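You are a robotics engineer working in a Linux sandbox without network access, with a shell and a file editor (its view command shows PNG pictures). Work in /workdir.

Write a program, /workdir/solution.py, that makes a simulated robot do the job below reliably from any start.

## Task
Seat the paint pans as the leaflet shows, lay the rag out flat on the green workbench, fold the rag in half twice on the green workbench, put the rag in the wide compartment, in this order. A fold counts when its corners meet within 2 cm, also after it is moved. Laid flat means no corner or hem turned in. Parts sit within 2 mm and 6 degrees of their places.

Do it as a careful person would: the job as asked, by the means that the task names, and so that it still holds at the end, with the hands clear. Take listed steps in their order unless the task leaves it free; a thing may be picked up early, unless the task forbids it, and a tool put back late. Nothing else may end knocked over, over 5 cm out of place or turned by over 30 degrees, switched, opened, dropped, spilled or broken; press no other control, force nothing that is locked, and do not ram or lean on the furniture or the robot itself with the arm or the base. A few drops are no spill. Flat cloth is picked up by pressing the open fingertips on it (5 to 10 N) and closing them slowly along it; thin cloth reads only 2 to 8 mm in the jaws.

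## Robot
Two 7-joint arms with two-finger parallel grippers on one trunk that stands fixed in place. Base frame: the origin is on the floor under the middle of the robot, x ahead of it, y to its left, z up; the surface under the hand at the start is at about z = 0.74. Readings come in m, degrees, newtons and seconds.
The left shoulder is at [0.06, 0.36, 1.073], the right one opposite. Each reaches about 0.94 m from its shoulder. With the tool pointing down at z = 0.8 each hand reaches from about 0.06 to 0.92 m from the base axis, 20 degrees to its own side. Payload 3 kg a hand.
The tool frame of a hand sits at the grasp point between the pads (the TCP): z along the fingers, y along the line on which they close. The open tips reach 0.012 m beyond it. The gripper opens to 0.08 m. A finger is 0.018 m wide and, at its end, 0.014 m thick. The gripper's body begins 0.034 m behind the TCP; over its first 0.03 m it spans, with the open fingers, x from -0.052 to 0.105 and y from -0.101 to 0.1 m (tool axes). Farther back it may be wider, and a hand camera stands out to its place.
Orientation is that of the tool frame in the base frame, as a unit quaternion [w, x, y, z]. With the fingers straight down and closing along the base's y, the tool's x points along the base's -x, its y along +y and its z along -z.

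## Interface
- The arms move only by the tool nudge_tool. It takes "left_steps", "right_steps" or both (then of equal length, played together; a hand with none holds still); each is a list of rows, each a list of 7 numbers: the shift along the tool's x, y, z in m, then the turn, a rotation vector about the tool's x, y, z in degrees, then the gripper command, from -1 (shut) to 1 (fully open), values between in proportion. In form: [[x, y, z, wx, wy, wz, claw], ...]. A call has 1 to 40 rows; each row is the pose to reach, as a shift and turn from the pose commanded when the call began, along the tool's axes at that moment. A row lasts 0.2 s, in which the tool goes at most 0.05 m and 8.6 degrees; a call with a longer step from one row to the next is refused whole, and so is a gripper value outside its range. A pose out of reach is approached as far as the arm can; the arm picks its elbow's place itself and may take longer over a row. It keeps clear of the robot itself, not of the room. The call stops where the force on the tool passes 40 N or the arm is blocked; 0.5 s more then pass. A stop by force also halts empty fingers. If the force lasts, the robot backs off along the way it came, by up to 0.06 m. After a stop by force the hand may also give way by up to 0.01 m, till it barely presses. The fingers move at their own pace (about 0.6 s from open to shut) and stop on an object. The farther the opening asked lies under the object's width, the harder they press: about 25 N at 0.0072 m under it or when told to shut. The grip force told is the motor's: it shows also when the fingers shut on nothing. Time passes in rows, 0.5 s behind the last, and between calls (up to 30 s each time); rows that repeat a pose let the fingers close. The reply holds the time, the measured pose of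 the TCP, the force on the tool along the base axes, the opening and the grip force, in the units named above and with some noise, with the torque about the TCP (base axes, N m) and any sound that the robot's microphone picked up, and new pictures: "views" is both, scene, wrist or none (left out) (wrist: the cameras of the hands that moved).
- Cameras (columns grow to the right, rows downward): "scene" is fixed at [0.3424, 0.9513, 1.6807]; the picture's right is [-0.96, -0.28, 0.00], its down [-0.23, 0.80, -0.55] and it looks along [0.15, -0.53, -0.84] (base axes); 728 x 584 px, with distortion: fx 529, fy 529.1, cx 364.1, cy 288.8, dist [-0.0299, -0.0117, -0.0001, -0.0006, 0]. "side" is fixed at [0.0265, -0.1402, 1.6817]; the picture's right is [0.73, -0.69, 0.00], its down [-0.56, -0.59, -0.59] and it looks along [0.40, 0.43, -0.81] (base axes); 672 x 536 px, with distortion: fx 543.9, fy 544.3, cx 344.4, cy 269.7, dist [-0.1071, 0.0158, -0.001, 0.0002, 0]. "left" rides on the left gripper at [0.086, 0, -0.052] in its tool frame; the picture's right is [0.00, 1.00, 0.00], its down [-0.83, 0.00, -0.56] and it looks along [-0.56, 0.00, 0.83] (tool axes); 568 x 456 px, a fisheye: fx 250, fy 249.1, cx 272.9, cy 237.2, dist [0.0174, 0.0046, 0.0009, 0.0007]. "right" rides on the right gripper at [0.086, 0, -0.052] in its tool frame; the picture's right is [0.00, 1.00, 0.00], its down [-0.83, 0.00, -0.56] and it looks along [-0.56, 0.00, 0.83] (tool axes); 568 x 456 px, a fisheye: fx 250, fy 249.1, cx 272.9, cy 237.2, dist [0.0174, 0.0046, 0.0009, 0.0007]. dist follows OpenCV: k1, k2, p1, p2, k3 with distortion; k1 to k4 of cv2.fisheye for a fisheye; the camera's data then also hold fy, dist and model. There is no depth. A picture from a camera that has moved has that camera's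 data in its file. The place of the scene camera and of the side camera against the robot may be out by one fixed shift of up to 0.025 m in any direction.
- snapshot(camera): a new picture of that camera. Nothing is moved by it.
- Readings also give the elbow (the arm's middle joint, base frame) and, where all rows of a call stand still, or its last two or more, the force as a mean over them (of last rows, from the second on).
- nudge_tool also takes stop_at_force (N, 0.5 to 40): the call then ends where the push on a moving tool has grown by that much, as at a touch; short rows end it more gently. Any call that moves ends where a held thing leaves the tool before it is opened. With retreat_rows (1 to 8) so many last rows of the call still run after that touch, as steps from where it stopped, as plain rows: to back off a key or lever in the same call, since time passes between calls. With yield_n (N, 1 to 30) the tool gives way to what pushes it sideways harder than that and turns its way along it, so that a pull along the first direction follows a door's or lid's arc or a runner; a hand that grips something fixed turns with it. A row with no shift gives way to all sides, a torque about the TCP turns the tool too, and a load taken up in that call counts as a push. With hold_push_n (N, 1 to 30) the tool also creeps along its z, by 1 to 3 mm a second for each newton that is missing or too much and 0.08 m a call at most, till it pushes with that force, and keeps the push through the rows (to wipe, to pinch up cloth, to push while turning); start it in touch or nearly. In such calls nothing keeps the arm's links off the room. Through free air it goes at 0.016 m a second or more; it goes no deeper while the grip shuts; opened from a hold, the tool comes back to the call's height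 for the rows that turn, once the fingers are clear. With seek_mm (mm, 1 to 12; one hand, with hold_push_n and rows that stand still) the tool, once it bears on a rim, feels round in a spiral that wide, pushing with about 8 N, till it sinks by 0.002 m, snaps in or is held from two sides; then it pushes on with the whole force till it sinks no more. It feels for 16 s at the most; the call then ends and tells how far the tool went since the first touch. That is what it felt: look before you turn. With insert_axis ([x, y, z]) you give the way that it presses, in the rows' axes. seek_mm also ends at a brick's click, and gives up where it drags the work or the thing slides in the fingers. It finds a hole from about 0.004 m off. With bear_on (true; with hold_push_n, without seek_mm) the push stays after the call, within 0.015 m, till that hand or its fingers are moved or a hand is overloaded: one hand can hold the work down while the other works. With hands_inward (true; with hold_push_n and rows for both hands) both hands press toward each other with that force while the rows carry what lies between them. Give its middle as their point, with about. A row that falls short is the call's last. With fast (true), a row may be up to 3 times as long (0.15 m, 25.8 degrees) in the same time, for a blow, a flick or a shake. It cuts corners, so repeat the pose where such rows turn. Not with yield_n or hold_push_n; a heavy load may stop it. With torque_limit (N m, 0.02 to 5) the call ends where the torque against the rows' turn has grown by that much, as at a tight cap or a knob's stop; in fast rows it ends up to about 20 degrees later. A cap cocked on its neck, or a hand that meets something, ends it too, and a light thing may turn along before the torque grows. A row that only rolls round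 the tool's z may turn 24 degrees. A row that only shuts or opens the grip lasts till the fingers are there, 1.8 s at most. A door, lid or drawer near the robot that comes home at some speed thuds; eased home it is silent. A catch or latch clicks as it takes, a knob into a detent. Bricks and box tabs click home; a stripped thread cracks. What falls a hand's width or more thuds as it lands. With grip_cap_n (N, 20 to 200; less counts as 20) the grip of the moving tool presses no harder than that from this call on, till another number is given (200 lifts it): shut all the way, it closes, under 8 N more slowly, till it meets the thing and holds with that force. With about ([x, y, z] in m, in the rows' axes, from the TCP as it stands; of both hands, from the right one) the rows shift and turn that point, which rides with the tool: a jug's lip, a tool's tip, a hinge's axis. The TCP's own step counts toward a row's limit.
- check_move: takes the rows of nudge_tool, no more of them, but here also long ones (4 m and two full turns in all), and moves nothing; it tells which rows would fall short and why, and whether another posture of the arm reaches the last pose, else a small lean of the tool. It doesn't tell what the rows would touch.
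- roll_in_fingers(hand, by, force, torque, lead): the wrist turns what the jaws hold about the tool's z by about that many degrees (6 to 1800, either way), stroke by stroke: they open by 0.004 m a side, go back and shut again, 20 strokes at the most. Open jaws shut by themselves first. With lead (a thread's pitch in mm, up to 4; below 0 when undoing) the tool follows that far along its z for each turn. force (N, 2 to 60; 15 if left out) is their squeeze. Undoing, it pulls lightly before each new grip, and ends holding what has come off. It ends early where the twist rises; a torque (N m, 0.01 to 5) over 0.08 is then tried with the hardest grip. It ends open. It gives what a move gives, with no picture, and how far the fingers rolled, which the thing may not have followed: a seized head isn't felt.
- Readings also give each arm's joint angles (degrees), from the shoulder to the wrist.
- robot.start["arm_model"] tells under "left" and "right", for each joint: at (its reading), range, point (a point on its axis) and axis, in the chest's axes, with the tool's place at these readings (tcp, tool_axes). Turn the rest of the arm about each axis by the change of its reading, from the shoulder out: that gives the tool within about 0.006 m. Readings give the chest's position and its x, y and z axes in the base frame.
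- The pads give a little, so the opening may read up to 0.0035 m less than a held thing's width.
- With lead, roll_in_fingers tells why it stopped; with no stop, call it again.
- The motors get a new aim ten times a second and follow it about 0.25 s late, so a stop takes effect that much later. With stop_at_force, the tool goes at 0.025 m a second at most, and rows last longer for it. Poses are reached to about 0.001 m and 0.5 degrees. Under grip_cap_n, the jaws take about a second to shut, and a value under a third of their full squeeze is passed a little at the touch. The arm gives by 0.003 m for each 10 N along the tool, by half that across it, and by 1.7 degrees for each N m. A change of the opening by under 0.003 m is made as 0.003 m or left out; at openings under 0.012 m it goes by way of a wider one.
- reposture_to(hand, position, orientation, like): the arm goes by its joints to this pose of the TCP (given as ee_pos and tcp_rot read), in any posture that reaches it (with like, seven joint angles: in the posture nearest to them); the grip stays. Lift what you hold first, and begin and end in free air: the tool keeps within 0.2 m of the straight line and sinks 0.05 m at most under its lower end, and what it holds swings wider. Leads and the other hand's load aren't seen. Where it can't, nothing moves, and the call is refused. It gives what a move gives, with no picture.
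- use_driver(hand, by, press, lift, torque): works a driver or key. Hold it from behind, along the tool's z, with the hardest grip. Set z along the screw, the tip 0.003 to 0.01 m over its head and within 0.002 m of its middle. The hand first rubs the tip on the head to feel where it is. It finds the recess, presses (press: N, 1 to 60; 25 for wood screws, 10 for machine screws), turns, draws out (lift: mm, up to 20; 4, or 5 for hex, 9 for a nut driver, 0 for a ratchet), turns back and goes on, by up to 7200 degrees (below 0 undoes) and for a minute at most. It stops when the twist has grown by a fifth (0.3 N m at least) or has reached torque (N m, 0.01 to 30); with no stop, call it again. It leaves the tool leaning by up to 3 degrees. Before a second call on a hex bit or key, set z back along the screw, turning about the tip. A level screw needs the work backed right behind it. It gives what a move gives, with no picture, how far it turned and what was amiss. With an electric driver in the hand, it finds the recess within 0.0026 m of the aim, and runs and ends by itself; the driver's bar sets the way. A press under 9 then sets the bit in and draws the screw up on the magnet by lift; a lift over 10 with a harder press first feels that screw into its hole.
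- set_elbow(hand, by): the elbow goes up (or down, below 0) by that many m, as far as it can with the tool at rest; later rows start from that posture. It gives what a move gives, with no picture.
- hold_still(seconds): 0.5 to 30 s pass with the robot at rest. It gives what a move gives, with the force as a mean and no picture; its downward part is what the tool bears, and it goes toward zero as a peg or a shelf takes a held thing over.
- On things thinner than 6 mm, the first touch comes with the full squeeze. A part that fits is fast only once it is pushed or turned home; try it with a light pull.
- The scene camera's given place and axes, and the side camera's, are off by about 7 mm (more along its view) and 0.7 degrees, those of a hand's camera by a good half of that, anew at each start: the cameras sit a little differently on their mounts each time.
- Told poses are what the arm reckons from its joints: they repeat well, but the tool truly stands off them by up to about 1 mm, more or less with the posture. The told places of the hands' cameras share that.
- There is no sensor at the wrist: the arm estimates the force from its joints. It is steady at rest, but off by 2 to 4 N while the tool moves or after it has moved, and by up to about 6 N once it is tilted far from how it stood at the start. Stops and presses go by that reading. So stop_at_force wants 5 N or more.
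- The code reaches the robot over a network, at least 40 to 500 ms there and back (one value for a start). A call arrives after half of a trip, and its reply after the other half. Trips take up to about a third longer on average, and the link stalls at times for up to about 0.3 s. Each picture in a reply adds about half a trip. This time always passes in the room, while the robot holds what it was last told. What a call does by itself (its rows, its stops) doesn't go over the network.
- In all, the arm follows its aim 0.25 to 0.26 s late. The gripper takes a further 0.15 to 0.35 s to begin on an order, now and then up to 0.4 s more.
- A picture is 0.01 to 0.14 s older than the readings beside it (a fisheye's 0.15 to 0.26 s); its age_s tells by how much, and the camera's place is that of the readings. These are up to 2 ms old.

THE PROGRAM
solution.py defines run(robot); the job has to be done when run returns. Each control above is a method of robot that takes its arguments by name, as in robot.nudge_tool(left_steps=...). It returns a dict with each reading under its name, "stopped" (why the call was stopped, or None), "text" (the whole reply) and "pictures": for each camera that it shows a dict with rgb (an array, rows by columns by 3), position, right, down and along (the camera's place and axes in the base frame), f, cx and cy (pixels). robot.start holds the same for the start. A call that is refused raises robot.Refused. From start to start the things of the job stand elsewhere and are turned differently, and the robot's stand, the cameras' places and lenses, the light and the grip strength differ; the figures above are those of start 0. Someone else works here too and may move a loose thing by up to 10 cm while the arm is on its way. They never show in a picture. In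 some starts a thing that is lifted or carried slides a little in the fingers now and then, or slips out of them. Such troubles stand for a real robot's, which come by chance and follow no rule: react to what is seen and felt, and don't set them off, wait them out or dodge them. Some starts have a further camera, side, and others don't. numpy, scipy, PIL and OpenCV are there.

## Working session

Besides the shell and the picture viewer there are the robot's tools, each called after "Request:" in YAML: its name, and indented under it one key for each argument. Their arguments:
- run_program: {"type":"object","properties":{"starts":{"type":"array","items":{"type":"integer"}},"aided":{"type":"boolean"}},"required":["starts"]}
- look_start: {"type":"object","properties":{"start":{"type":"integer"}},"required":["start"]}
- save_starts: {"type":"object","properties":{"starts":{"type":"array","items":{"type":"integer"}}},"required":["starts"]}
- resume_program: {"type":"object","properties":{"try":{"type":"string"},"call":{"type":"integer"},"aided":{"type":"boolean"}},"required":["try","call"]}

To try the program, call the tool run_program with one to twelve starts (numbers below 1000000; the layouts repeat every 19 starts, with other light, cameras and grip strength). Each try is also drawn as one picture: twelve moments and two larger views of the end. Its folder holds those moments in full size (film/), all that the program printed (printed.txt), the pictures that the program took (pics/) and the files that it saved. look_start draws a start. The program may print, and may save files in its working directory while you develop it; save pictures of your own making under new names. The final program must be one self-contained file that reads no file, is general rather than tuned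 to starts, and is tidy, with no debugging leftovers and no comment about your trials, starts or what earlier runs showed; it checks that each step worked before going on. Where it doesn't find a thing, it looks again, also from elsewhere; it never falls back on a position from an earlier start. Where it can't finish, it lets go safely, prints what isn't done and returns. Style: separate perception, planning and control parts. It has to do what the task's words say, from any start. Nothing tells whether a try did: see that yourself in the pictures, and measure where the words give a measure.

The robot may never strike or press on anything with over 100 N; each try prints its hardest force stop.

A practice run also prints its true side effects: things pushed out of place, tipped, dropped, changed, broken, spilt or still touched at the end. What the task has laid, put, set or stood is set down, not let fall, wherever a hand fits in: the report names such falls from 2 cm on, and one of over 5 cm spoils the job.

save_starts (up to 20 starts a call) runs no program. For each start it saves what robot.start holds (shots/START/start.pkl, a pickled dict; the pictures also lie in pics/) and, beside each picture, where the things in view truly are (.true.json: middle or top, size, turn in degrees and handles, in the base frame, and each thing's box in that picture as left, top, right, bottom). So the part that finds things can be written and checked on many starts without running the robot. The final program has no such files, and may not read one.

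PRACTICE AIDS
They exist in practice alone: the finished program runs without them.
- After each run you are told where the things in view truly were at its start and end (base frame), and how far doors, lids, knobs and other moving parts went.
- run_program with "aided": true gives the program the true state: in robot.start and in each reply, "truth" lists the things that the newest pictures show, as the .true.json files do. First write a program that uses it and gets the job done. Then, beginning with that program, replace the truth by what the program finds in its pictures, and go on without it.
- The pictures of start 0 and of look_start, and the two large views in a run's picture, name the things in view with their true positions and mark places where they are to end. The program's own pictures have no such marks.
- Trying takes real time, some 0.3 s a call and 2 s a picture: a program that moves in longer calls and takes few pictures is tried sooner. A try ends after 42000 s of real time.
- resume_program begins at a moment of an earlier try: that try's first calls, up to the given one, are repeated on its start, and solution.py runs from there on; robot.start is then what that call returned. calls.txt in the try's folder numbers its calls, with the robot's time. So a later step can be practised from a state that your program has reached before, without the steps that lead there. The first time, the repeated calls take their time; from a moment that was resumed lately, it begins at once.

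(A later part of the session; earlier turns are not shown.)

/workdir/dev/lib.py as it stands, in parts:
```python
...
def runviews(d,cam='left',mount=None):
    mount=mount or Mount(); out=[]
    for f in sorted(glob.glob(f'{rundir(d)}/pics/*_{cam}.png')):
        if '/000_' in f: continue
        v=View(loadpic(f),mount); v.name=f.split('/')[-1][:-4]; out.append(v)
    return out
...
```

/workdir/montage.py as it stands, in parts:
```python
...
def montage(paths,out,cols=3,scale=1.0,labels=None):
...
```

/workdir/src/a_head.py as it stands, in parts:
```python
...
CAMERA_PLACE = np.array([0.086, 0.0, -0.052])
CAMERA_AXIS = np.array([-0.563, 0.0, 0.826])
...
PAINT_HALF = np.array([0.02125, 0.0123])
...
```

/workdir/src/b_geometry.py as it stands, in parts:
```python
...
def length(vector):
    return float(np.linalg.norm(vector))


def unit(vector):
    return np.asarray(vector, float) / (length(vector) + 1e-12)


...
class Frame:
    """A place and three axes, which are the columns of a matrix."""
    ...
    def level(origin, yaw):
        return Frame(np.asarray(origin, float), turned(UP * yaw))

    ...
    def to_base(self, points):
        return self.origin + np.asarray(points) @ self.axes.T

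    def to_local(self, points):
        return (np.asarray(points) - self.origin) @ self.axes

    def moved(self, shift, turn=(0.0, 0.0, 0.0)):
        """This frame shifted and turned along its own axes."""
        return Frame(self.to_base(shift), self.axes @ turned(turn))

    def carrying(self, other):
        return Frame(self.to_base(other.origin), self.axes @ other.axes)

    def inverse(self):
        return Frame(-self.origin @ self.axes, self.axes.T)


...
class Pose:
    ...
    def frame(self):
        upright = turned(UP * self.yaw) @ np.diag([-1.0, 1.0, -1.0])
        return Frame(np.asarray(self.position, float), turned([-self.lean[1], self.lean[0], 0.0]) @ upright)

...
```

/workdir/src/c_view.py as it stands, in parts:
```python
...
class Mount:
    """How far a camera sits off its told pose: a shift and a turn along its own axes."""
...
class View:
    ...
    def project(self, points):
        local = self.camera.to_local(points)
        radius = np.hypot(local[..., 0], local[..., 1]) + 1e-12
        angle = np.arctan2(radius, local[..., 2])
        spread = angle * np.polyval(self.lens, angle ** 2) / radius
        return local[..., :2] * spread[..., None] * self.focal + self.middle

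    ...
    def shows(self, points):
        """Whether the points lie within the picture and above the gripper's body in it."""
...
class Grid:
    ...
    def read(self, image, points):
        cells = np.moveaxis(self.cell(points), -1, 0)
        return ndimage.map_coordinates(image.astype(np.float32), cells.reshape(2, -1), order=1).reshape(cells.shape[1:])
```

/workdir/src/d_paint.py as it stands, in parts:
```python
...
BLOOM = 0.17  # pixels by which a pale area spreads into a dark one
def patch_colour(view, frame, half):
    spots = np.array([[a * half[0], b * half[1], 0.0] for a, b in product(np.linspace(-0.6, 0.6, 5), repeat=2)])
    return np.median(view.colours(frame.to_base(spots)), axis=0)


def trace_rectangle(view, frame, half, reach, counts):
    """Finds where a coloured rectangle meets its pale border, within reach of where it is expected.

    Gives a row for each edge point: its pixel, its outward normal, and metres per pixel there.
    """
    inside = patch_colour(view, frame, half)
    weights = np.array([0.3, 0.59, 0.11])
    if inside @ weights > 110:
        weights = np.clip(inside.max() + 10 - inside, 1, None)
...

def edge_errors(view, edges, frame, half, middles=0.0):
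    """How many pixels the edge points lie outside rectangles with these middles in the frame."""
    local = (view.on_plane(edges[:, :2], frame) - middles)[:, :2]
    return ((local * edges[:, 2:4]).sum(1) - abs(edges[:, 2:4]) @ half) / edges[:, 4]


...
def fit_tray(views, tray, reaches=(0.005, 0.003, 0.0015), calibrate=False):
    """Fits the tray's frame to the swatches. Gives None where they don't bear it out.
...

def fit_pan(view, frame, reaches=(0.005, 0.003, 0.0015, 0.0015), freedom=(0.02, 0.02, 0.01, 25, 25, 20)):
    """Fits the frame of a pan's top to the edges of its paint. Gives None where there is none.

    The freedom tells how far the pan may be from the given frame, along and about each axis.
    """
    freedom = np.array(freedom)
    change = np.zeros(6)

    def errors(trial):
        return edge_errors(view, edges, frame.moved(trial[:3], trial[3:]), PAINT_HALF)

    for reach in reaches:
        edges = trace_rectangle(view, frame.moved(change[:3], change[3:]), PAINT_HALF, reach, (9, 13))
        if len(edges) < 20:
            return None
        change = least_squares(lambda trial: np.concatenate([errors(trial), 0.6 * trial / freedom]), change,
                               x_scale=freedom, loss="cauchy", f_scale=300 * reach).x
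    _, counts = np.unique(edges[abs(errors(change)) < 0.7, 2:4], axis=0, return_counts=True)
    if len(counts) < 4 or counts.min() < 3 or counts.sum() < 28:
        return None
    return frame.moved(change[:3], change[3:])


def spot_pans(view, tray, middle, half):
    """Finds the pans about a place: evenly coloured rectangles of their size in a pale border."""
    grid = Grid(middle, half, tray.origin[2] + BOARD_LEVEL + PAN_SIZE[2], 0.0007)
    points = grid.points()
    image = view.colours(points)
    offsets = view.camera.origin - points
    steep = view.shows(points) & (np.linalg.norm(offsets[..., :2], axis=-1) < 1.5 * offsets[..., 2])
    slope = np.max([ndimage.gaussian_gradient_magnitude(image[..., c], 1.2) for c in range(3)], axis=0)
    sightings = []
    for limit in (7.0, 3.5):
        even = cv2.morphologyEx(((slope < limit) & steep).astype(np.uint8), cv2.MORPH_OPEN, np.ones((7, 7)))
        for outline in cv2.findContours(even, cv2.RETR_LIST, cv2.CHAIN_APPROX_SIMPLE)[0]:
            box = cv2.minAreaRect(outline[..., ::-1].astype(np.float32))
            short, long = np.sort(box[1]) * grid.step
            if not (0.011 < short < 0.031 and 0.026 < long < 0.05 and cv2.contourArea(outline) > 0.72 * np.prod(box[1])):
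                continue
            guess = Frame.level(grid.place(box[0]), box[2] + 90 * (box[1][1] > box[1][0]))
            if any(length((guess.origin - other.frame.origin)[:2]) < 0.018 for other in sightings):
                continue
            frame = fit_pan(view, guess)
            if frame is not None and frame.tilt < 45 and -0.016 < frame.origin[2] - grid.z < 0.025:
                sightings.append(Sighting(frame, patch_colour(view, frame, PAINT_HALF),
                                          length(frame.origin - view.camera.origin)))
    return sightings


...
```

```bash
cd /workdir; cat src/k_arms.py src/m_pans.py; cat dev/dbg.py dev/hooks_pan.py dev/p1.py dev/lib.py
```

```text
# ======================================================================================
# Control: the arms
# ======================================================================================

class Arms:
    """Moves the hands through poses and keeps the latest readings."""

    ROW_SHIFT, ROW_TURN, CALL_ROWS, CALL_TURN = 0.045, 8.0, 40, 150.0

    def __init__(self, robot):
        self.robot = robot
        self.reading = robot.start
        self.yaws = {"left": 0.0, "right": 0.0}
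        self.openings = {hand: min(self.width(hand), MAX_OPENING) for hand in self.yaws}
        self.mounts = {hand: Mount() for hand in self.yaws}
        chest = Frame(np.array(robot.start["chest position"]), np.array(robot.start["chest axes"]).T)
        self.shoulders = {hand: chest.to_base(robot.start["arm_model"][hand]["point"][0]) for hand in self.yaws}

    def pose(self, hand):
        w, x, y, z = self.reading[hand + "_tcp_rot"]
        frame = Frame(np.array(self.reading[hand + "_ee_pos"], float), Rotation.from_quat([x, y, z, w]).as_matrix())
        return Pose.of(frame, self.yaws[hand])

    def width(self, hand):
        return self.reading[hand + "_gripper_width"]

    def look(self, hand):
        return View(self.robot.snapshot(camera=hand)["pictures"][hand], self.mounts[hand])

    def is_at(self, hand, pose, distance=0.006, angle=3.0):
        now = self.pose(hand)
        return length(now.position - pose.position) < distance and self._angle(now, pose) < angle

    def go(self, hand, *path, **options):
        return self.follow({hand: path}, **options)

    def follow(self, paths, step=ROW_SHIFT, rest=0, **options):
        """Takes each hand along its poses, all in step, then rests for so many rows.

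        Gives False if the robot stopped on the way or fell short of it.
        """
        hands = list(paths)
        stations = list(zip(*paths.values()))
        stations += stations[-1:] * rest
        while stations:
            starts = [self.pose(hand) for hand in hands]
            rows = self._rows(starts, stations, step)
            turns = [max(map(self._angle, starts, row)) for row in rows[:self.CALL_ROWS]]
            count = next((k for k, turn in enumerate(turns) if turn > self.CALL_TURN), len(turns))
            steps = {hand + "_steps": [self._encode(hand, start, row[k]) for row in rows[:count]]
                     for k, (hand, start) in enumerate(zip(hands, starts))}
            self.reading = self.robot.nudge_tool(**steps, **options)
            for hand, start, end in zip(hands, starts, rows[count - 1]):
                self.yaws[hand] = (start.yaw + end.yaw) / 2
                self.yaws[hand] = self.pose(hand).yaw
            short = any(length(self.pose(hand).position - end.position) > 0.03 for hand, end in zip(hands, rows[count - 1]))
            if self.reading["stopped"] or short:
                return False
            stations = rows[count:]
        return True

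    def grip(self, hands, opening, rows=2, **options):
        """Sets the opening while the hands stand still."""
        return self.follow({hand: [self.pose(hand).opened(opening)] * rows for hand in hands}, **options)

    def slide(self, hand, position, **options):
        """Shifts a hand without turning it, which is the most exact way to move it."""
        return self.go(hand, replace(self.pose(hand), position=position), **options)

    def is_wound(self, hand):
        """Whether the shoulder or the forearm has twisted far round."""
        joints = self.reading[hand + "_joint angles"]
        return abs(joints[2]) > 85 or abs(joints[4]) > 110

    def unwind(self, hand, pose):
        """Goes by the joints to a pose in free air, with the elbow up and the arm untwisted."""
        now = self.pose(hand)
        self.go(hand, now.shifted(at_height(0.3 * (pose.position - now.position), 0.0)).at(pose.position[2]))
        mirror = 1 if hand == "left" else -1
        azimuth = heading(pose.position - self.shoulders[hand])
        x, y, z, w = map(float, Rotation.from_matrix(pose.frame.axes).as_quat())
        like = [-mirror * azimuth, 5.0, 0.0, 140.0, 0.0, 35.0, float(mirror * (pose.yaw - azimuth))]
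        try:
            self.reading = self.robot.reposture_to(hand=hand, position=[*map(float, pose.position)],
                                                   orientation=[w, x, y, z], like=like)
        except self.robot.Refused:
            return
        self.yaws[hand] = pose.yaw

    def _rows(self, starts, stations, step):
        rows = []
        for ends in stations:
            count = max(max(length(b.position - a.position) / step, self._sweep(a, b) / self.ROW_TURN)
                        for a, b in zip(starts, ends))
            count = max(1, int(np.ceil(count - 1e-6)))
            rows += [[a.blend(b, k / count) for a, b in zip(starts, ends)] for k in range(1, count + 1)]
            starts = ends
        return rows

    def _encode(self, hand, start, pose):
        if pose.opening is not None:
            self.openings[hand] = float(np.clip(pose.opening, 0.0, MAX_OPENING))
        change = start.frame.inverse().carrying(pose.frame)
        turn = Rotation.from_matrix(change.axes).as_rotvec(degrees=True)
        return [*map(float, change.origin), *map(float, turn), 2 * self.openings[hand] / MAX_OPENING - 1]

    @staticmethod
    def _sweep(a, b):
        """No less than the angle through which a hand turns on its way between two poses."""
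        leaning = np.radians(max(length(a.lean), length(b.lean)))
        bend, twist = length(np.subtract(b.lean, a.lean)), abs(b.yaw - a.yaw)
        return float(np.sqrt(bend ** 2 + twist ** 2 + bend * twist * leaning))

    @staticmethod
    def _angle(a, b):
        return float(np.degrees(Rotation.from_matrix(a.frame.axes.T @ b.frame.axes).magnitude()))


# ======================================================================================
# Control: seating the pans
# ======================================================================================

class PanWork:
    """Finds the tray and the pans, and seats each pan in the well behind the swatch of its colour."""

    LOOKOUTS = ((0.40, 0.55), (0.40, 0.35), (0.40, 0.75), (0.52, 0.55), (0.28, 0.55))

    def __init__(self, arms, hand):
        self.arms, self.hand = arms, hand
        self.tray = None
        self.palette = None
        self.pans = {}
        self.seated = set()

    def run(self):
        self.locate_tray()
        self.survey()
        for _ in range(3):
            for well in range(len(WELLS)):
                if well not in self.seated:
                    self.seat(well)
            self.inspect_tray()
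            if len(self.seated) == len(WELLS):
                return
        raise Unfinished(f"{len(WELLS) - len(self.seated)} of the pans are not seated")

    # Moving and looking.

    @property
    def well_yaw(self):
        """The yaw at which the hand closes along the wells."""
        return wrapped(self.tray.yaw - 90, -45, 180)

    def travel(self, goal):
        """Goes to a pose by way of a height that clears everything in the paint set."""
        arms, hand = self.arms, self.hand
        safe = self.tray.origin[2] + 0.062
        for attempt in range(2):
            now = arms.pose(hand)
            far = length((goal.position - now.position)[:2]) > 0.025 or abs(goal.yaw - now.yaw) > 15
            if attempt or far and arms.is_wound(hand):
                open_air = arms.shoulders[hand][:2] + 0.42 * unit((self.tray.origin - arms.shoulders[hand])[:2])
                arms.unwind(hand, Pose(at_height(open_air, safe + 0.1), float(np.clip(goal.yaw, -60, 60))))
                now, far = arms.pose(hand), True
            path = [now.at(max(now.position[2], safe)), goal.at(max(goal.position[2], safe))] if far else []
            arms.go(hand, *path, goal, rest=2)
            if arms.is_at(hand, goal):
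                return True
        return False

    def view_from(self, pose):
        self.travel(pose)
        return self.arms.look(self.hand)

    def locate_tray(self):
        """Finds the tray, and calibrates the hand's camera on its swatches."""
        for x, y in self.LOOKOUTS * 2:
            lookout = Pose(np.array([x, y, BENCH_GUESS + 0.28]), 0.0, (3.0, 0.0), MAX_OPENING)
            self.arms.go(self.hand, self.arms.pose(self.hand).at(lookout.position[2] + 0.02), lookout, rest=3)
            views = [self.arms.look(self.hand)]
            self.tray = find_tray(views[0], BENCH_GUESS - BENCH_LEVEL)
            if self.tray is None:
                continue
            self.tray = fit_tray(views, self.tray) or self.tray
            middle = self.tray.to_base([0.012, 0.0, 0.0])
            for turn, pitch in ((170, 12), (90, 18), (0, 26), (0, 0)):
                views.append(self.view_from(viewpoint(middle, self.well_yaw + turn, pitch, 0.175)))
            tray = fit_tray(views, self.tray, (0.006, 0.006, 0.003, 0.0015), calibrate=True)
            if tray is not None:
                self.tray, self.palette = tray, swatch_colours(views[1:], tray)
                return
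        raise Unfinished("the tray of the paint set was not found")

    def survey(self, wanted=None):
        """Looks over the board for the loose pans, and farther afield while some are missing."""
        wanted = set(range(len(WELLS))) - self.seated if wanted is None else {wanted}
        rounds = ([(-0.17, y, 0, 20, 0.2) for y in (-0.02, 0.12, 0.26)],
                  [(0.02, y, 0, 15, 0.22) for y in (0.21, 0.0)] + [(-0.17, y, -60, 20, 0.24) for y in (0.05, 0.22)],
                  [(x, y, 0, 20, 0.24) for y in (0.42, -0.2) for x in (-0.17, 0.02)])
        sightings = []
        for spots in rounds:
            for x, y, turn, pitch, distance in spots:
                target = self.tray.to_base([x, y, 0.0])
                view = self.view_from(viewpoint(target, self.well_yaw + 90 + turn, pitch, distance))
                sightings += spot_pans(view, self.tray, target, 0.17)
            self.pans = self.named(sightings)
            if wanted <= set(self.pans):
                return

    def named(self, sightings):
        """The frames of the loose pans among the sightings, by the index of their well."""
        seats = [seat_frame(self.tray, well).origin for well in self.seated]
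        loose = [s for s in sightings if all(length(s.frame.origin - seat) > 0.006 for seat in seats)]
        return name_pans(loose, self.palette, sorted(set(range(len(WELLS))) - self.seated))

    def inspect_tray(self):
        """Checks all wells from above."""
        seated = set()
        for x in (-0.016, 0.086):
            view = self.view_from(viewpoint(self.tray.to_base([x, 0.0, 0.0]), self.well_yaw, 26, 0.16))
            seated |= self.seen_seated(view, range(len(WELLS)))
        self.seated = seated

    def seen_seated(self, view, wells):
        tray = fit_tray([view], self.tray) or self.tray
        found = set()
        for well in wells:
            pan = fit_pan(view, seat_frame(tray, well), (0.002, 0.0015, 0.0015))
            if pan is not None and is_seated(pan, tray, well):
                if colour_distance(patch_colour(view, pan, PAINT_HALF), self.palette[well]) < 32:
                    found.add(well)
        return found

    # Handling.

    def seat(self, well):
        for _ in range(7):
            if well not in self.pans:
                self.survey(well)
            if well not in self.pans:
                break
            index = self.choose_pan(well)
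            grasp, held = self.pick(index)
            if held is None:
                continue
            if index != well or not grasp.direct:
                self.park(index, held)
            elif self.insert(well, held):
                self.seated.add(well)
                return

    def grasp_for(self, index, barred=()):
        others = [pan for k, pan in self.pans.items() if k != index] + [seat_frame(self.tray, k) for k in self.seated]
        obstacles = set_blocks(self.tray) + [pan_block(pan) for pan in others]
        return plan_pan_grasp(self.pans[index], obstacles, self.arms.shoulders[self.hand], self.well_yaw + 70, barred)

    def choose_pan(self, well):
        """The pan for this well if there is room to take it, else a neighbour that is in its way."""
        distances = {k: length(pan.origin - self.pans[well].origin) for k, pan in self.pans.items()}
        for index in sorted(distances, key=distances.get):
            grasp = self.grasp_for(index) if distances[index] < 0.065 else None
            if grasp is not None and grasp.room > 0.0015:
                return index
        return well

    def approach(self, index):
        """Hovers over a pan and looks at it till the planned grasp is borne out. Gives it, or None."""
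        arms, hand = self.arms, self.hand
        barred, looked = [], False
        for _ in range(6):
            grasp = self.grasp_for(index, barred)
            if grasp is None or grasp.room < 0.0:
                return None
            hover = grasp.pose.backed(0.045)
            if looked and arms.is_at(hand, hover, 0.012, 6):
                return grasp
            if not self.travel(hover):
                barred.append(hover)
                continue
            seen = self.named(spot_pans(arms.look(hand), self.tray, self.pans[index].origin, 0.1))
            if index not in seen:
                above = viewpoint(self.pans[index].origin, self.well_yaw + 90, 25, 0.18)
                seen = self.named(spot_pans(self.view_from(above), self.tray, self.pans[index].origin, 0.15))
            if index not in seen:
                del self.pans[index]
                return None
            self.pans.update(seen)
            looked = True
        return None

    def pick(self, index):
        """Takes a pan. Gives the grasp and the pan's frame in the tool, which is None after a miss."""
        arms, hand = self.arms, self.hand
        grasp = self.approach(index)
        if grasp is None:
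            return None, None
        arms.go(hand, grasp.pose.backed(0.03), grasp.pose.backed(0.015), rest=1)
        if arms.go(hand, grasp.pose, step=0.005, stop_at_force=9):
            arms.grip([hand], 0.0)
            if abs(arms.width(hand) - grasp.width + 0.001) < 0.003:
                held = arms.pose(hand).frame.inverse().carrying(self.pans.pop(index))
                arms.go(hand, grasp.pose.backed(0.045).opened(0.0), step=0.02)
                return grasp, replace(held, origin=held.origin * [1, 0, 1])
            arms.grip([hand], grasp.pose.opening)
        arms.go(hand, grasp.pose.backed(0.045), step=0.02)
        return grasp, None

    def recheck_held(self, held, over):
        """Brings the pan to a pose and sees how it now sits in the fingers. Gives the view and that frame."""
        arms, hand = self.arms, self.hand
        self.travel(over)
        view = arms.look(hand)
        if arms.width(hand) < 0.02:
            return view, None
        tool = arms.pose(hand).frame
        pan = fit_pan(view, tool.carrying(held), (0.004, 0.003, 0.0015, 0.0015), (0.005, 0.005, 0.003, 12, 12, 8))
        return view, held if pan is None else tool.inverse().carrying(pan)

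    def let_go(self):
        arms, hand = self.arms, self.hand
        arms.grip([hand], max(arms.width(hand), 0.03) + 0.008)
        arms.go(hand, arms.pose(hand).backed(0.03), step=0.015)

    def park(self, index, held):
        """Sets a pan down in the wide compartment, where there is room to take it by its ends."""
        goal = parking_frame(self.tray, self.pans.values())
        if abs(held.axes[1, 1]) > 0.7:
            goal = goal.moved(np.zeros(3), UP * 90)
        _, held = self.recheck_held(held, parking_pose(held, goal, self.well_yaw).shifted(UP * 0.05))
        if held is not None:
            pose = parking_pose(held, goal, self.well_yaw)
            self.arms.go(self.hand, pose.shifted(UP * 0.008), step=0.02)
            self.arms.go(self.hand, pose, step=0.004, stop_at_force=7)
            self.pans[index] = goal
        self.let_go()

    def insert(self, well, held):
        """Lowers the held pan into its well, lets go, and tells whether it sits there."""
        seat = seat_frame(self.tray, well)
        for _ in range(3):
            view, held = self.recheck_held(held, carrying_pose(held, seat, self.well_yaw).shifted(UP * 0.045))
            if held is None:
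                self.let_go()
                return False
            if self.lower_into(fit_tray([view], self.tray) or self.tray, well, held):
                break
        self.let_go()
        view = self.view_from(viewpoint(seat.origin, self.well_yaw, 18, 0.14, None))
        if self.seen_seated(view, [well]):
            return True
        self.pans.update(self.named(spot_pans(view, self.tray, seat.origin, 0.1)))
        return False

    def lower_into(self, tray, well, held):
        """Goes down as far as the fingers allow. Tells whether the pan has entered the well."""
        arms, hand = self.arms, self.hand
        pose = carrying_pose(held, seat_frame(tray, well), self.well_yaw)
        rim = pose.position[2] - FLOOR_LEVEL
        lowest = pose.position[2] + max(0.0, tray.origin[2] + 0.0008 - fingertip_height(pose))
        arms.go(hand, pose.at(rim + 0.01), step=0.02, rest=1)
        for height in (0.005, 0.003, 0.002):
            arms.slide(hand, at_height(pose.position, rim + height), rest=1)
            if length((arms.pose(hand).position - pose.position)[:2]) < 0.0003:
                break
        arms.slide(hand, at_height(pose.position, lowest), step=0.003, stop_at_force=7)
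        return arms.pose(hand).position[2] < max(lowest + 0.0008, rim - 0.003)


# ---------------- dev only ----------------
import time as _time, pickle as _pickle
np.set_printoptions(suppress=True,precision=2,linewidth=170)
_T0=_time.time(); NAMES='purple pink red orange yellow black brown green teal blue'.split()
TRUTH={}; CALLS=[0]
class _Spy:
    def __init__(s,r): s._r=r; s.start=r.start; s.Refused=r.Refused; s._t(r.start)
    def _t(s,rep):
        for t in rep.get('truth') or []: TRUTH[t['name']]=t
    def __getattr__(s,n):
        def f(**kw):
            rep=getattr(s._r,n)(**kw); CALLS[0]+=1; s._t(rep)
            if rep.get('stopped'): log('   stopped:',rep['stopped'][:110])
            for ln in rep['text'].split('\n'):
                if 'sound' in ln or 'heard' in ln: log('   SOUND',ln[:100])
            s.rep=rep
            return rep
        return f
def log(*a):
    with open('log.txt','a') as f: print('[%d]'%CALLS[0],*a,file=f)
def traced(cls,name,after=None,before=None):
    f=getattr(cls,name)
    def g(self,*a,**k):
        if before: before(self,*a)
        r=f(self,*a,**k)
        if after: after(self,r,*a)
        return r
    setattr(cls,name,g)
def _short(p): return f"{np.round(p.position*1e3).astype(int)} yaw {p.yaw:.0f} lean {np.round(p.lean)}"
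def _held(s,r,held,over):
    t=fit_tray([r[0]],s.tray)
    log('  held',held.origin*1e3,'->',None if r[1] is None else ('SAME' if r[1] is held else f"{r[1].origin*1e3} rot {Rotation.from_matrix(held.axes.T@r[1].axes).as_rotvec(degrees=True)}"),'w',s.arms.width('left'),'tray',None if t is None else (t.origin-s.tray.origin)*1e3)
traced(PanWork,'recheck_held',_held)
_ERR=[]
def _sl(s,r,hand,pos): _ERR.append(np.round((s.pose(hand).position-pos)*1e3,1).tolist())
traced(Arms,'slide',_sl)
def _li(s,r,*a): log('  lower',r,_ERR,s.arms.reading['left_ft_force']); _ERR.clear()
traced(PanWork,'lower_into',_li)
def _ss(s,r,view,wells):
    tray=fit_tray([view],s.tray) or s.tray
    for k in wells:
        p=fit_pan(view,seat_frame(tray,k),(.002,.0015,.0015))
        if len(wells)==1 or k not in r: log('  seated',NAMES[k],k in r,None if p is None else f"{seat_frame(tray,k).to_local(p.origin)*1e3} tilt {p.tilt:.1f}")
traced(PanWork,'seen_seated',_ss)
def _ap(s,g,k):
    t=TRUTH.get(NAMES[k]+' paint pan'); f=s.pans.get(k)
    log('pick',NAMES[k],None if g is None else f"{_short(g.pose)} w{g.width*1e3:.0f} direct {g.direct} room {g.room*1e3:.1f}", '' if f is None or t is None else (f.to_base([0,0,-.007])-t['centre'])*1e3,'' if f is None else 'tilt %.0f'%f.tilt,np.round(s.arms.reading['left_joint angles']).astype(int),'t',s.arms.reading['clock'])
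traced(PanWork,'approach',_ap)
traced(PanWork,'pick',lambda s,r,k: r[1] is None and log('  MISS',NAMES[k],s.arms.width('left')))
traced(PanWork,'survey',lambda s,r,*a: log('survey',a,sorted(s.pans)))
traced(PanWork,'locate_tray',lambda s,r: log('tray',s.tray.origin*1e3,round(s.tray.yaw,2),s.arms.mounts['left'].error*[1e3,1e3,1e3,1,1,1]))
traced(Arms,'unwind',lambda s,r,h,p: log('UNWIND',h,s.reading[h+'_joint angles']))
traced(PanWork,'travel',lambda s,r,g: r or log('TRAVEL FAILED',_short(g)))
def run(robot):
    robot=_Spy(robot); arms=Arms(robot); w=PanWork(arms,'left')
    arms.go('right',Pose(np.array([.45,-.1,1.02]),0.))
    try: w.run()
    except Unfinished as e: print(e)
    log('done',sorted(w.seated),arms.reading['clock'],'real %.0f'%(_time.time()-_T0))
import glob,json,sys,types,cv2,numpy as np
src=''.join(open(f).read() for f in sorted(glob.glob('/workdir/src/*.py')))
exec(compile(src,'SRC','exec'),globals())
np.set_printoptions(suppress=True,precision=2,linewidth=160)
sys.path.insert(0,'/workdir')
from montage import montage
def loadpic(path):
    j=json.load(open(path[:-4]+'.json')); j['rgb']=cv2.imread(path)[...,::-1].copy(); return j
def rundir(k):
    k=str(k).split(':'); return sorted(glob.glob(f'/workdir/runs/{int(k[0]):03d}_start{k[1] if len(k)>1 else "*"}'))[0]
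def runviews(d,cam='left',mount=None):
    mount=mount or Mount(); out=[]
    for f in sorted(glob.glob(f'{rundir(d)}/pics/*_{cam}.png')):
        if '/000_' in f: continue
        v=View(loadpic(f),mount); v.name=f.split('/')[-1][:-4]; out.append(v)
    return out
def truth(s):
    T={}
    for f in glob.glob(f'/workdir/shots/{s%19}/pics/*.true.json'):
        for t in json.load(open(f))['things']: T[t['name']]=t
    return T
NAMES='purple pink red orange yellow black brown green teal blue'.split()
def bgr(im): return np.clip(im,0,255).astype(np.uint8)[...,::-1].copy()
```

```bash
cd /workdir; ls runs/023_start1/pics | grep png | tr '\n' ' '; echo; head -40 runs/023_start1/log.txt | cut -c1-200; cat montage.py; cat show.py
```

```text
000_left.png 000_right.png 000_scene.png 000_side.png 003_left.png 006_left.png 008_left.png 011_left.png 013_left.png 016_left.png 018_left.png 021_left.png 023_left.png 031_left.png 041_left.png 044_left.png 051_left.png 059_left.png 066_left.png 077_left.png 080_left.png 087_left.png 094_left.png 102_left.png 105_left.png 112_left.png 122_left.png 124_left.png 131_left.png 137_left.png 147_left.png 149_left.png 156_left.png 166_left.png 169_left.png 175_left.png 183_left.png 185_left.png 192_left.png 200_left.png 209_left.png 212_left.png 218_left.png 226_left.png 228_left.png 235_left.png 242_left.png 244_left.png 246_left.png 
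[11] tray [547.57 430.55 761.32] 0.18 [-4.04 -2.55  2.5   0.08  0.   -0.1 ]
[17] survey () [0, 1, 2, 3, 4, 5, 6, 7, 8, 9]
[19] pick purple [321 699 767] yaw -43 lean [-0.  0.] w46 direct True room 4.8 [-0.29  0.4   0.63] tilt 0 [-70  13  16 150 -12  17 -86] t 33.8
[25]   held [-0.22 -0.    3.28] -> [0.6  0.66 3.54] rot [-0.52  0.04 -0.23] w 0.0451 tray [-0.4  -0.16 -0.18]
[30]   lower True [[0.3, -0.7, 0.4], [-0.1, 0.5, -0.1], [-0.1, 0.4, -0.2], [-0.1, 0.5, 0.6]] [-1.1, 4.1, 1.7]
[34]   seated purple True [-0.04  0.22  0.3 ] tilt 2.8
[36] pick pink [320 387 769] yaw -0 lean [25.  1.] w28 direct False room 4.2 [ 0.89 -0.5   2.18] tilt 25 [-25   4  19 160  -4  40  -2] t 57.7
[42]   held [4.66 0.   8.46] -> SAME w 0.0273 tray None
[48] pick pink [561 640 773] yaw -1 lean [-0.  0.] w46 direct True room 4.8 [-0.94 -0.35  0.62] tilt 0 [-43  29  13 121 -11  31 -22] t 76.3
[54]   held [ 0.22 -0.    2.58] -> SAME w 0.0451 tray [-0.34 -0.22 -0.21]
[59]   lower True [[-0.2, 0.2, -0.6], [-0.4, 0.3, 0.5], [0.4, 0.2, -0.1], [0.2, 0.4, 0.1]] [-0.4, 3.5, 1.8]
[63]   seated pink True [0.98 1.37 0.2 ] tilt 3.1
[65] pick red [407 466 766] yaw 0 lean [-0. -0.] w46 direct True room 4.5 [-0.68 -0.4   0.37] tilt 1 [-35   6  16 162  -9  12 -11] t 100.6
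[71]   held [ 0.75 -0.    2.84] -> [0.94 0.6  2.69] rot [ 0.77 -0.1   0.03] w 0.0451 tray [-0.15 -0.41  0.03]
[75]   lower False [[-0.0, 0.8, 0.5], [0.1, -0.0, -0.2], [0.2, 0.4, 0.8]] [1.7, 4.1, 1.8]
[77]   held [0.94 0.6  2.69] -> SAME w 0.0451 tray [-0.07 -0.83 -0.23]
[80]   lower True [[0.0, 0.1, -0.2], [0.2, 0.9, 0.7]] [1.0, 4.2, 2.0]
[84]   seated red True [0.18 0.18 0.36] tilt 1.8
[86] pick orange [331 540 767] yaw 36 lean [8. 6.] w46 direct True room 4.1 [-0.23 -1.15  0.81] tilt 1 [-41   4   7 161   0  25   2] t 129.8
[92]   held [ 1.53 -0.    3.91] -> SAME w 0.0449 tray [ 0.06 -0.95  0.03]
[97]   lower True [[0.5, 0.3, -0.5], [-0.5, -0.2, 0.3], [0.3, 0.1, -0.2], [-0.2, 0.5, -0.2]] [1.5, 1.1, 0.1]
[101]   seated orange True [0.02 0.4  0.34] tilt 0.8
[103] pick yellow [407 629 767] yaw 1 lean [-0. -0.] w46 direct True room 4.9 [-0.92 -0.67  0.76] tilt 0 [-49  15  10 148  -8  18 -31] t 153.9
[109]   held [ 0.34 -0.    3.44] -> SAME w 0.0451 tray [ 0.14 -0.98 -0.1 ]
[112]   lower False [[-0.0, -0.3, -0.8], [-0.1, 0.8, 2.0]] [1.2, 4.4, 1.7]
[114]   held [ 0.34 -0.    3.44] -> SAME w 0.0451 tray [ 0.21 -1.07 -0.31]
[119]   lower True [[-0.5, -0.3, -0.1], [0.8, 0.5, 0.5], [-0.3, -0.2, 0.4], [0.1, 0.4, -0.5]] [-1.7, 3.5, 1.5]
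[123]   seated yellow True [0.91 0.36 0.19] tilt 4.5
[125] pick black [377 761 766] yaw -72 lean [-0.  0.] w46 direct True room 3.6 [0.42 0.56 0.42] tilt 1 [ -74   23   20  135  -18   25 -111] t 182.1
[131]   held [-0.77 -0.    3.49] -> SAME w 0.0451 tray [-0.18 -0.73  0.06]
[136]   lower True [[0.4, 0.6, 0.2], [-0.0, -0.5, 0.3], [-0.1, -0.1, -0.3], [-0.0, -0.0, 0.2]] [-0.9, 1.3, 1.7]
[140]   seated black True [0.69 0.44 0.25] tilt 2.4
[142] pick brown [344 630 767] yaw 0 lean [-0. -0.] w46 direct True room 4.8 [-0.56 -0.48  0.6 ] tilt 1 [-51   9   6 157  -4  14 -40] t 205.7
[148]   held [0.15 0.   3.3 ] -> SAME w 0.0451 tray [-0.25 -0.69 -0.16]
[151]   lower True [[0.0, 0.2, -0.7], [-0.4, -0.2, 0.8]] [0.0, 1.5, 0.8]
[155]   seated brown True [-0.29  0.24  0.12] tilt 2.2
[157] pick green [342 465 767] yaw -1 lean [10. -0.] w46 direct True room 2.2 [-0.35 -0.57  0.83] tilt 2 [-32   2  12 166 -10  23 -11] t 227.9
[163]   held [-2.19  0.    3.45] -> SAME w 0.0449 tray [ 0.08 -0.7   0.24]
[168]   lower False [[0.6, -0.4, -0.1], [-0.0, 0.5, 0.7], [-0.0, 0.1, -0.7], [-0.2, -0.2, 0.8]] [-1.3, 1.6, 0.8]
[170]   held [-2.19  0.    3.45] -> SAME w 0.0449 tray [ 0.01 -1.01  0.06]
import sys, cv2, numpy as np
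def montage(paths,out,cols=3,scale=1.0,labels=None):
    ims=[cv2.imread(p) if isinstance(p,str) else p for p in paths]
    ims=[i if i is not None else np.zeros((10,10,3),np.uint8) for i in ims]
    ims=[cv2.resize(i,None,fx=scale,fy=scale,interpolation=cv2.INTER_AREA if scale<1 else cv2.INTER_CUBIC) for i in ims]
    H=max(i.shape[0] for i in ims);W=max(i.shape[1] for i in ims)
    rows=(len(ims)+cols-1)//cols
    M=np.zeros((rows*H,cols*W,3),np.uint8)
    for k,i in enumerate(ims):
        r,c=divmod(k,cols); M[r*H:r*H+i.shape[0],c*W:c*W+i.shape[1]]=i
        if labels: cv2.putText(M,str(labels[k]),(c*W+5,r*H+20),0,0.7,(0,0,255),2)
    cv2.imwrite(out,M)
import sys,glob
from montage import *
# show.py RUN[:START] a b cols scale
k=sys.argv[1].split(':'); d=sorted(glob.glob(f'runs/{int(k[0]):03d}_start{k[1] if len(k)>1 else "*"}'))[0]
a=int(sys.argv[2]) if len(sys.argv)>2 else 0; b=int(sys.argv[3]) if len(sys.argv)>3 else 999
cols=int(sys.argv[4]) if len(sys.argv)>4 else 4; sc=float(sys.argv[5]) if len(sys.argv)>5 else 0.7
f=sorted(glob.glob(d+'/pics/*.png')); f=[x for x in f if '/000_' not in x]
print(len(f)); f=f[a:b]
montage(f,'v/a.png',cols,sc,[x.split('/')[-1][:-4] for x in f])
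```

```bash
cd /workdir; python -c "
from montage import *
import cv2
d='runs/023_start1/pics/'
fs=['031','059','087','041','066','122']
montage([cv2.imread(d+f+'_left.png')[130:430,120:440] for f in fs],'v/a.png',3,1.6,fs)"
```

```text
(no output)
```

View /workdir/v/a.png

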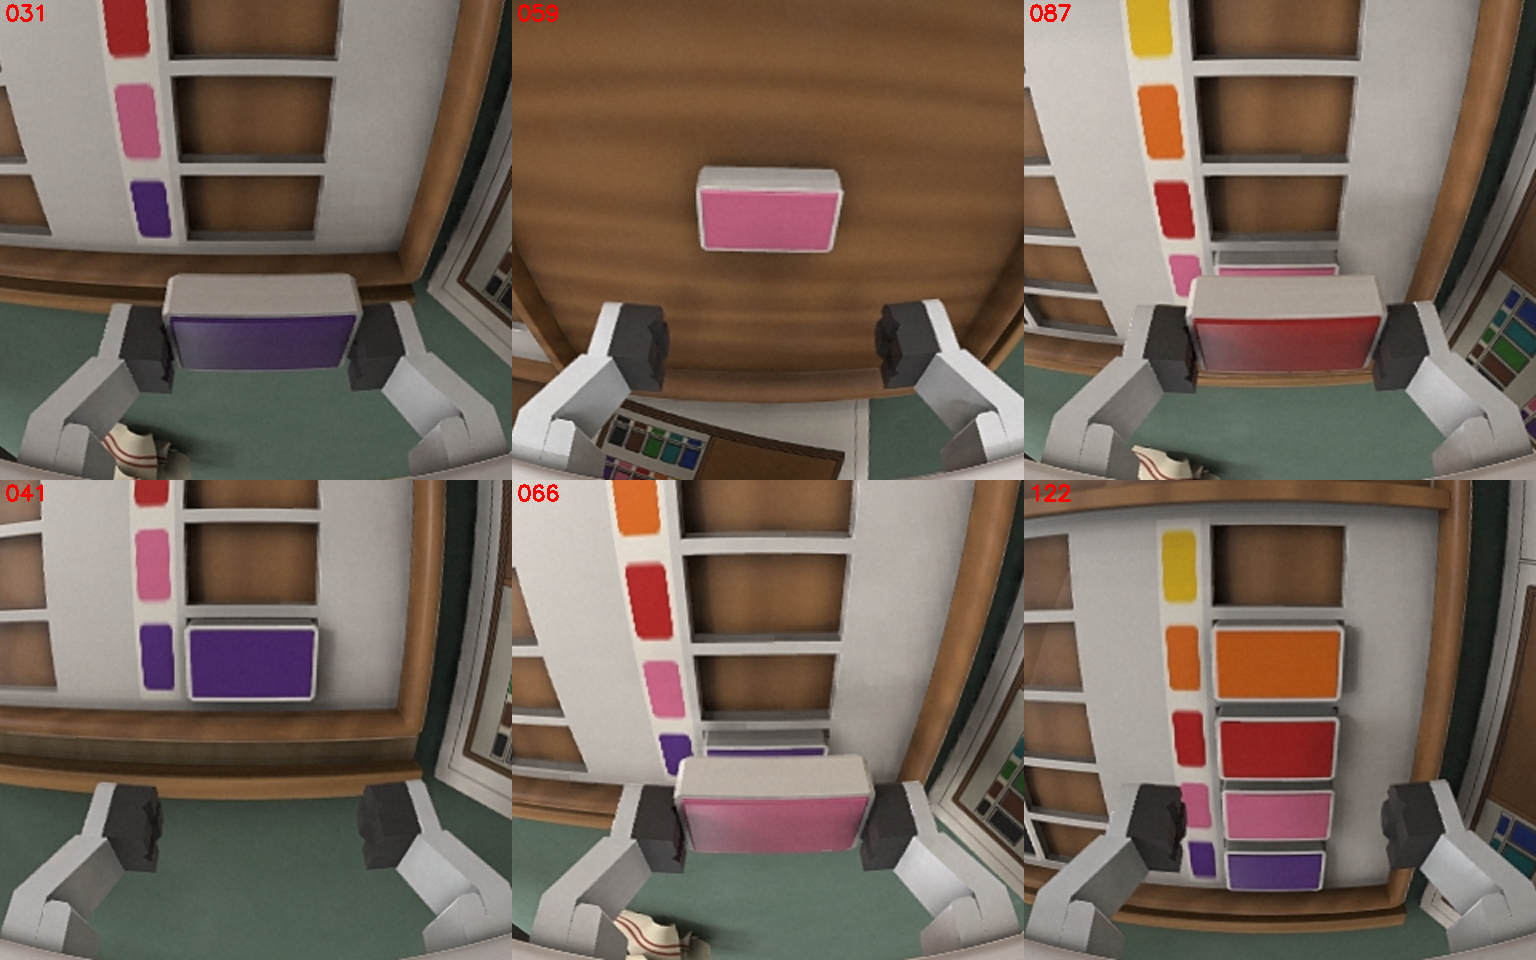

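```bash
cd /workdir; python -c "
from montage import *
import cv2,glob
d='runs/023_start1/pics/'
fs=['031','087','112','131','156','175','192','218','235']
montage([cv2.imread(d+f+'_left.png')[290:375,205:360] for f in fs],'v/a.png',3,3.2,fs)"
```

```text
(no output)
```

View /workdir/v/a.png

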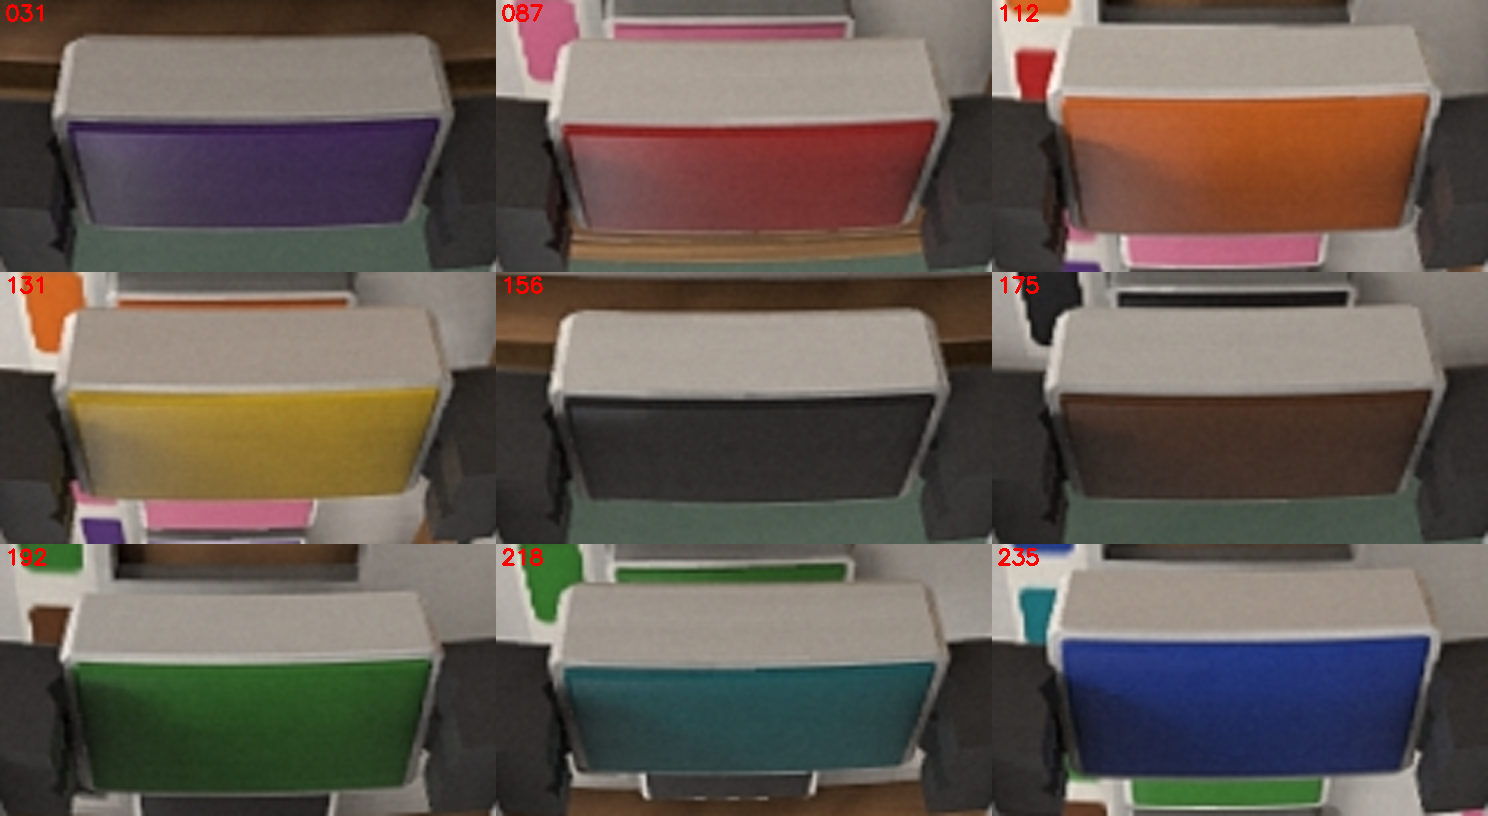

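```bash
cd /workdir; python - <<'E'
s=open('src/d_paint.py').read()
a=s.index('def trace_rectangle'); b=s.index('def edge_errors')
s=s[:a]+'''def trace_rectangle(view, frame, half, reach, counts, bordered=True):
    """Finds where a coloured rectangle ends, within reach of where that is expected.

    A bordered one ends where its pale border begins, any other at the first change of colour.
    Gives a row for each edge point: its pixel, its outward normal, and metres per pixel there.
    """
    inside = patch_colour(view, frame, half)
    weights = np.array([0.3, 0.59, 0.11])
    if inside @ weights > 110:
        weights = np.clip(inside.max() + 10 - inside, 1, None)
        weights = weights / weights.sum()
    offsets = np.linspace(-reach, reach, 61)
    step = offsets[1] - offsets[0]
    found = []
    for axis, side in product((0, 1), (1, -1)):
        normal, along = side * np.eye(3)[axis], np.eye(3)[1 - axis]
        feet = half[axis] * normal + np.linspace(-1, 1, counts[axis])[:, None] * (half[1 - axis] - 0.003) * along
        lines = feet[:, None] + offsets[:, None] * normal
        colours = np.mean([view.colours(frame.to_base(lines + s * along)) for s in (-0.0007, 0, 0.0007)], 0)
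        ends = view.project(frame.to_base(lines[len(lines) // 2, [0, -1]]))
        scale = 2 * reach / max(length(ends[1] - ends[0]), 1.0)
        slope = ndimage.gaussian_filter1d(colours, 0.7 * scale / step, 1, order=1, mode="nearest") * scale / step
        rises = slope @ weights if bordered else np.linalg.norm(slope, axis=-1)
        for foot, contrast, rise, seen in zip(feet, (colours - inside) @ weights, rises, view.shows(frame.to_base(feet))):
            least = max(5.0, 0.5 * rise.max()) if bordered else 9.0
            peaks = np.flatnonzero((rise[1:-1] > rise[:-2]) & (rise[1:-1] >= rise[2:]) & (rise[1:-1] > least)) + 1
            if not seen or not len(peaks):
                continue
            if not bordered or abs(contrast[:peaks[0]]).min() < 30 and contrast[peaks[0]:].max() > 28:
                before, peak, after = rise[peaks[0] - 1:peaks[0] + 2]
                offset = offsets[peaks[0]] + step * (before - after) / (2 * (before - 2 * peak + after))
                edge = foot + (offset + BLOOM * scale) * normal
                found.append([*view.project(frame.to_base(edge)), *normal[:2], scale])
    return np.array(found).reshape(-1, 5)


'''+s[b:]
a=s.index('def fit_pan'); b=s.index('def spot_pans')
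s=s[:a]+'''def fit_pan(view, frame, reaches=(0.005, 0.003, 0.0015, 0.0015), freedom=(0.02, 0.02, 0.01, 25, 25, 20), bordered=True):
    """Fits the frame of a pan's top to the edges of its paint. Gives None where there is none.

    The freedom tells how far the pan may be from the given frame, along and about each axis.
    """
    freedom = np.array(freedom)
    change = np.zeros(6)

    def errors(trial):
        return edge_errors(view, edges, frame.moved(trial[:3], trial[3:]), PAINT_HALF)

    for reach in reaches:
        edges = trace_rectangle(view, frame.moved(change[:3], change[3:]), PAINT_HALF, reach, (9, 13), bordered)
        if len(edges) < 20:
            return None
        change = least_squares(lambda trial: np.concatenate([errors(trial), 0.6 * trial / freedom]), change,
                               x_scale=freedom, loss="cauchy", f_scale=300 * reach).x
    _, counts = np.unique(edges[abs(errors(change)) < 0.7, 2:4], axis=0, return_counts=True)
    if len(counts) < 4 or counts.min() < 3 or counts.sum() < 28:
        return None
    return frame.moved(change[:3], change[3:])


'''+s[b:]
open('src/d_paint.py','w').write(s)
E
cat > /tmp/t.py <<'E'
exec(open('/workdir/dev/lib.py').read())
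import re
m=Mount(); m.error=np.array([-4.04e-3,-2.55e-3,2.5e-3,.08,0,-.1])
V={v.name[:3]:v for v in runviews('23:1',mount=m)}
cam=Frame(CAMERA_PLACE,np.array([[0,1,0],np.cross(unit(CAMERA_AXIS),[0,1,0]),unit(CAMERA_AXIS)]).T)
H={'031':(-.22,3.28),'066':(.22,2.58),'087':(.75,2.84),'094':(.75,2.84),'112':(1.53,3.91),'131':(.34,3.44),'137':(.34,3.44),'156':(-.77,3.49),'175':(.15,3.3),'192':(-2.19,3.45),'200':(-2.19,3.45),'218':(0,3.3),'235':(0,3.3)}
for n,(x,z) in H.items():
    v=V[n]; tool=v.told.carrying(cam.inverse())
    tray=fit_tray([v],Frame.level([.5476,.4305,.7613],.18))
    pan=Frame.level(tool.to_base([x*1e-3,0,z*1e-3]),0.18)
    out=[]
    for d in ([0,0,0],[0,.002,0],[0,0,.003]):
        f=fit_pan(v,pan.moved(d),(.004,.003,.002,.002),(.005,.005,.005,12,1,1),False)
        out.append('None' if f is None else f"{(tool.to_local(f.origin)*1e3-[x,0,z])} {Rotation.from_matrix(pan.axes.T@f.axes).as_rotvec(degrees=True).round(1)}")
    print(n,*out,sep=' | ')
E
python /tmp/t.py
```

```text
031 | [-2.11  0.56  0.7 ] [ 1.8 -0.1  0.4] | [-2.11  0.56  0.7 ] [ 1.8 -0.1  0.4] | [-2.11  0.56  0.7 ] [ 1.8 -0.1  0.4]
066 | [-2.6   0.33  1.32] [-3.3 -0.3  0.7] | [-2.6   0.33  1.32] [-3.3 -0.3  0.7] | [-2.61  0.34  1.31] [-3.2 -0.2  0.8]
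087 | [-4.55  0.21  1.56] [ 2.  -0.3  0.2] | [-4.55  0.21  1.57] [ 2.  -0.3  0.2] | [-4.43  0.22  1.48] [ 2.1 -0.5  0.3]
094 | [-4.18  0.27  1.36] [ 1.5 -0.1  0.3] | [-2.87  0.53  0.57] [ 2.  -0.1  0.3] | [-4.16  0.27  1.35] [ 1.5 -0.1  0.3]
112 | [-2.98  0.37  1.52] [-2.8 -0.5  0.6] | [-2.98  0.37  1.51] [-2.8 -0.5  0.6] | [-2.98  0.37  1.51] [-2.8 -0.5  0.6]
131 | [-2.48  0.32  1.29] [-2.4 -0.9  0.9] | [-2.48  0.32  1.28] [-2.4 -0.9  0.9] | None
137 | [-2.75  0.3   1.45] [-2.6 -0.4  0.3] | [-2.75  0.3   1.45] [-2.6 -0.4  0.3] | [-2.75  0.3   1.45] [-2.6 -0.4  0.3]
156 | [-0.92  0.14 -0.38] [ 2.2 -0.3  0.5] | [-0.92  0.14 -0.38] [ 2.2 -0.3  0.5] | [-0.92  0.14 -0.38] [ 2.2 -0.3  0.5]
175 | [-0.53  0.41  0.24] [-0.8  0.5 -0.8] | [-0.52  0.4   0.23] [-0.8  0.5 -0.8] | None
192 | [-0.94  0.3   0.38] [ 0.3  0.3 -0.1] | [-0.94  0.3   0.38] [ 0.3  0.3 -0.1] | [-0.93  0.3   0.37] [ 0.3  0.3 -0.1]
200 | [-0.88  0.34  0.34] [ 0.6  0.1 -0.7] | [-0.88  0.34  0.34] [ 0.6  0.1 -0.7] | [-0.87  0.34  0.34] [ 0.6  0.1 -0.7]
218 | [-0.41  0.47  0.19] [-0.3  0.2 -1.3] | [-0.4   0.47  0.19] [-0.3  0.2 -1.3] | None
235 | [-0.95  0.06  2.02] [-2.2  0.4 -0.4] | [-0.93  0.06  2.  ] [-2.2  0.4 -0.4] | [-2.49  0.02  1.01] [-17.4   0.2  -0.1]
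```

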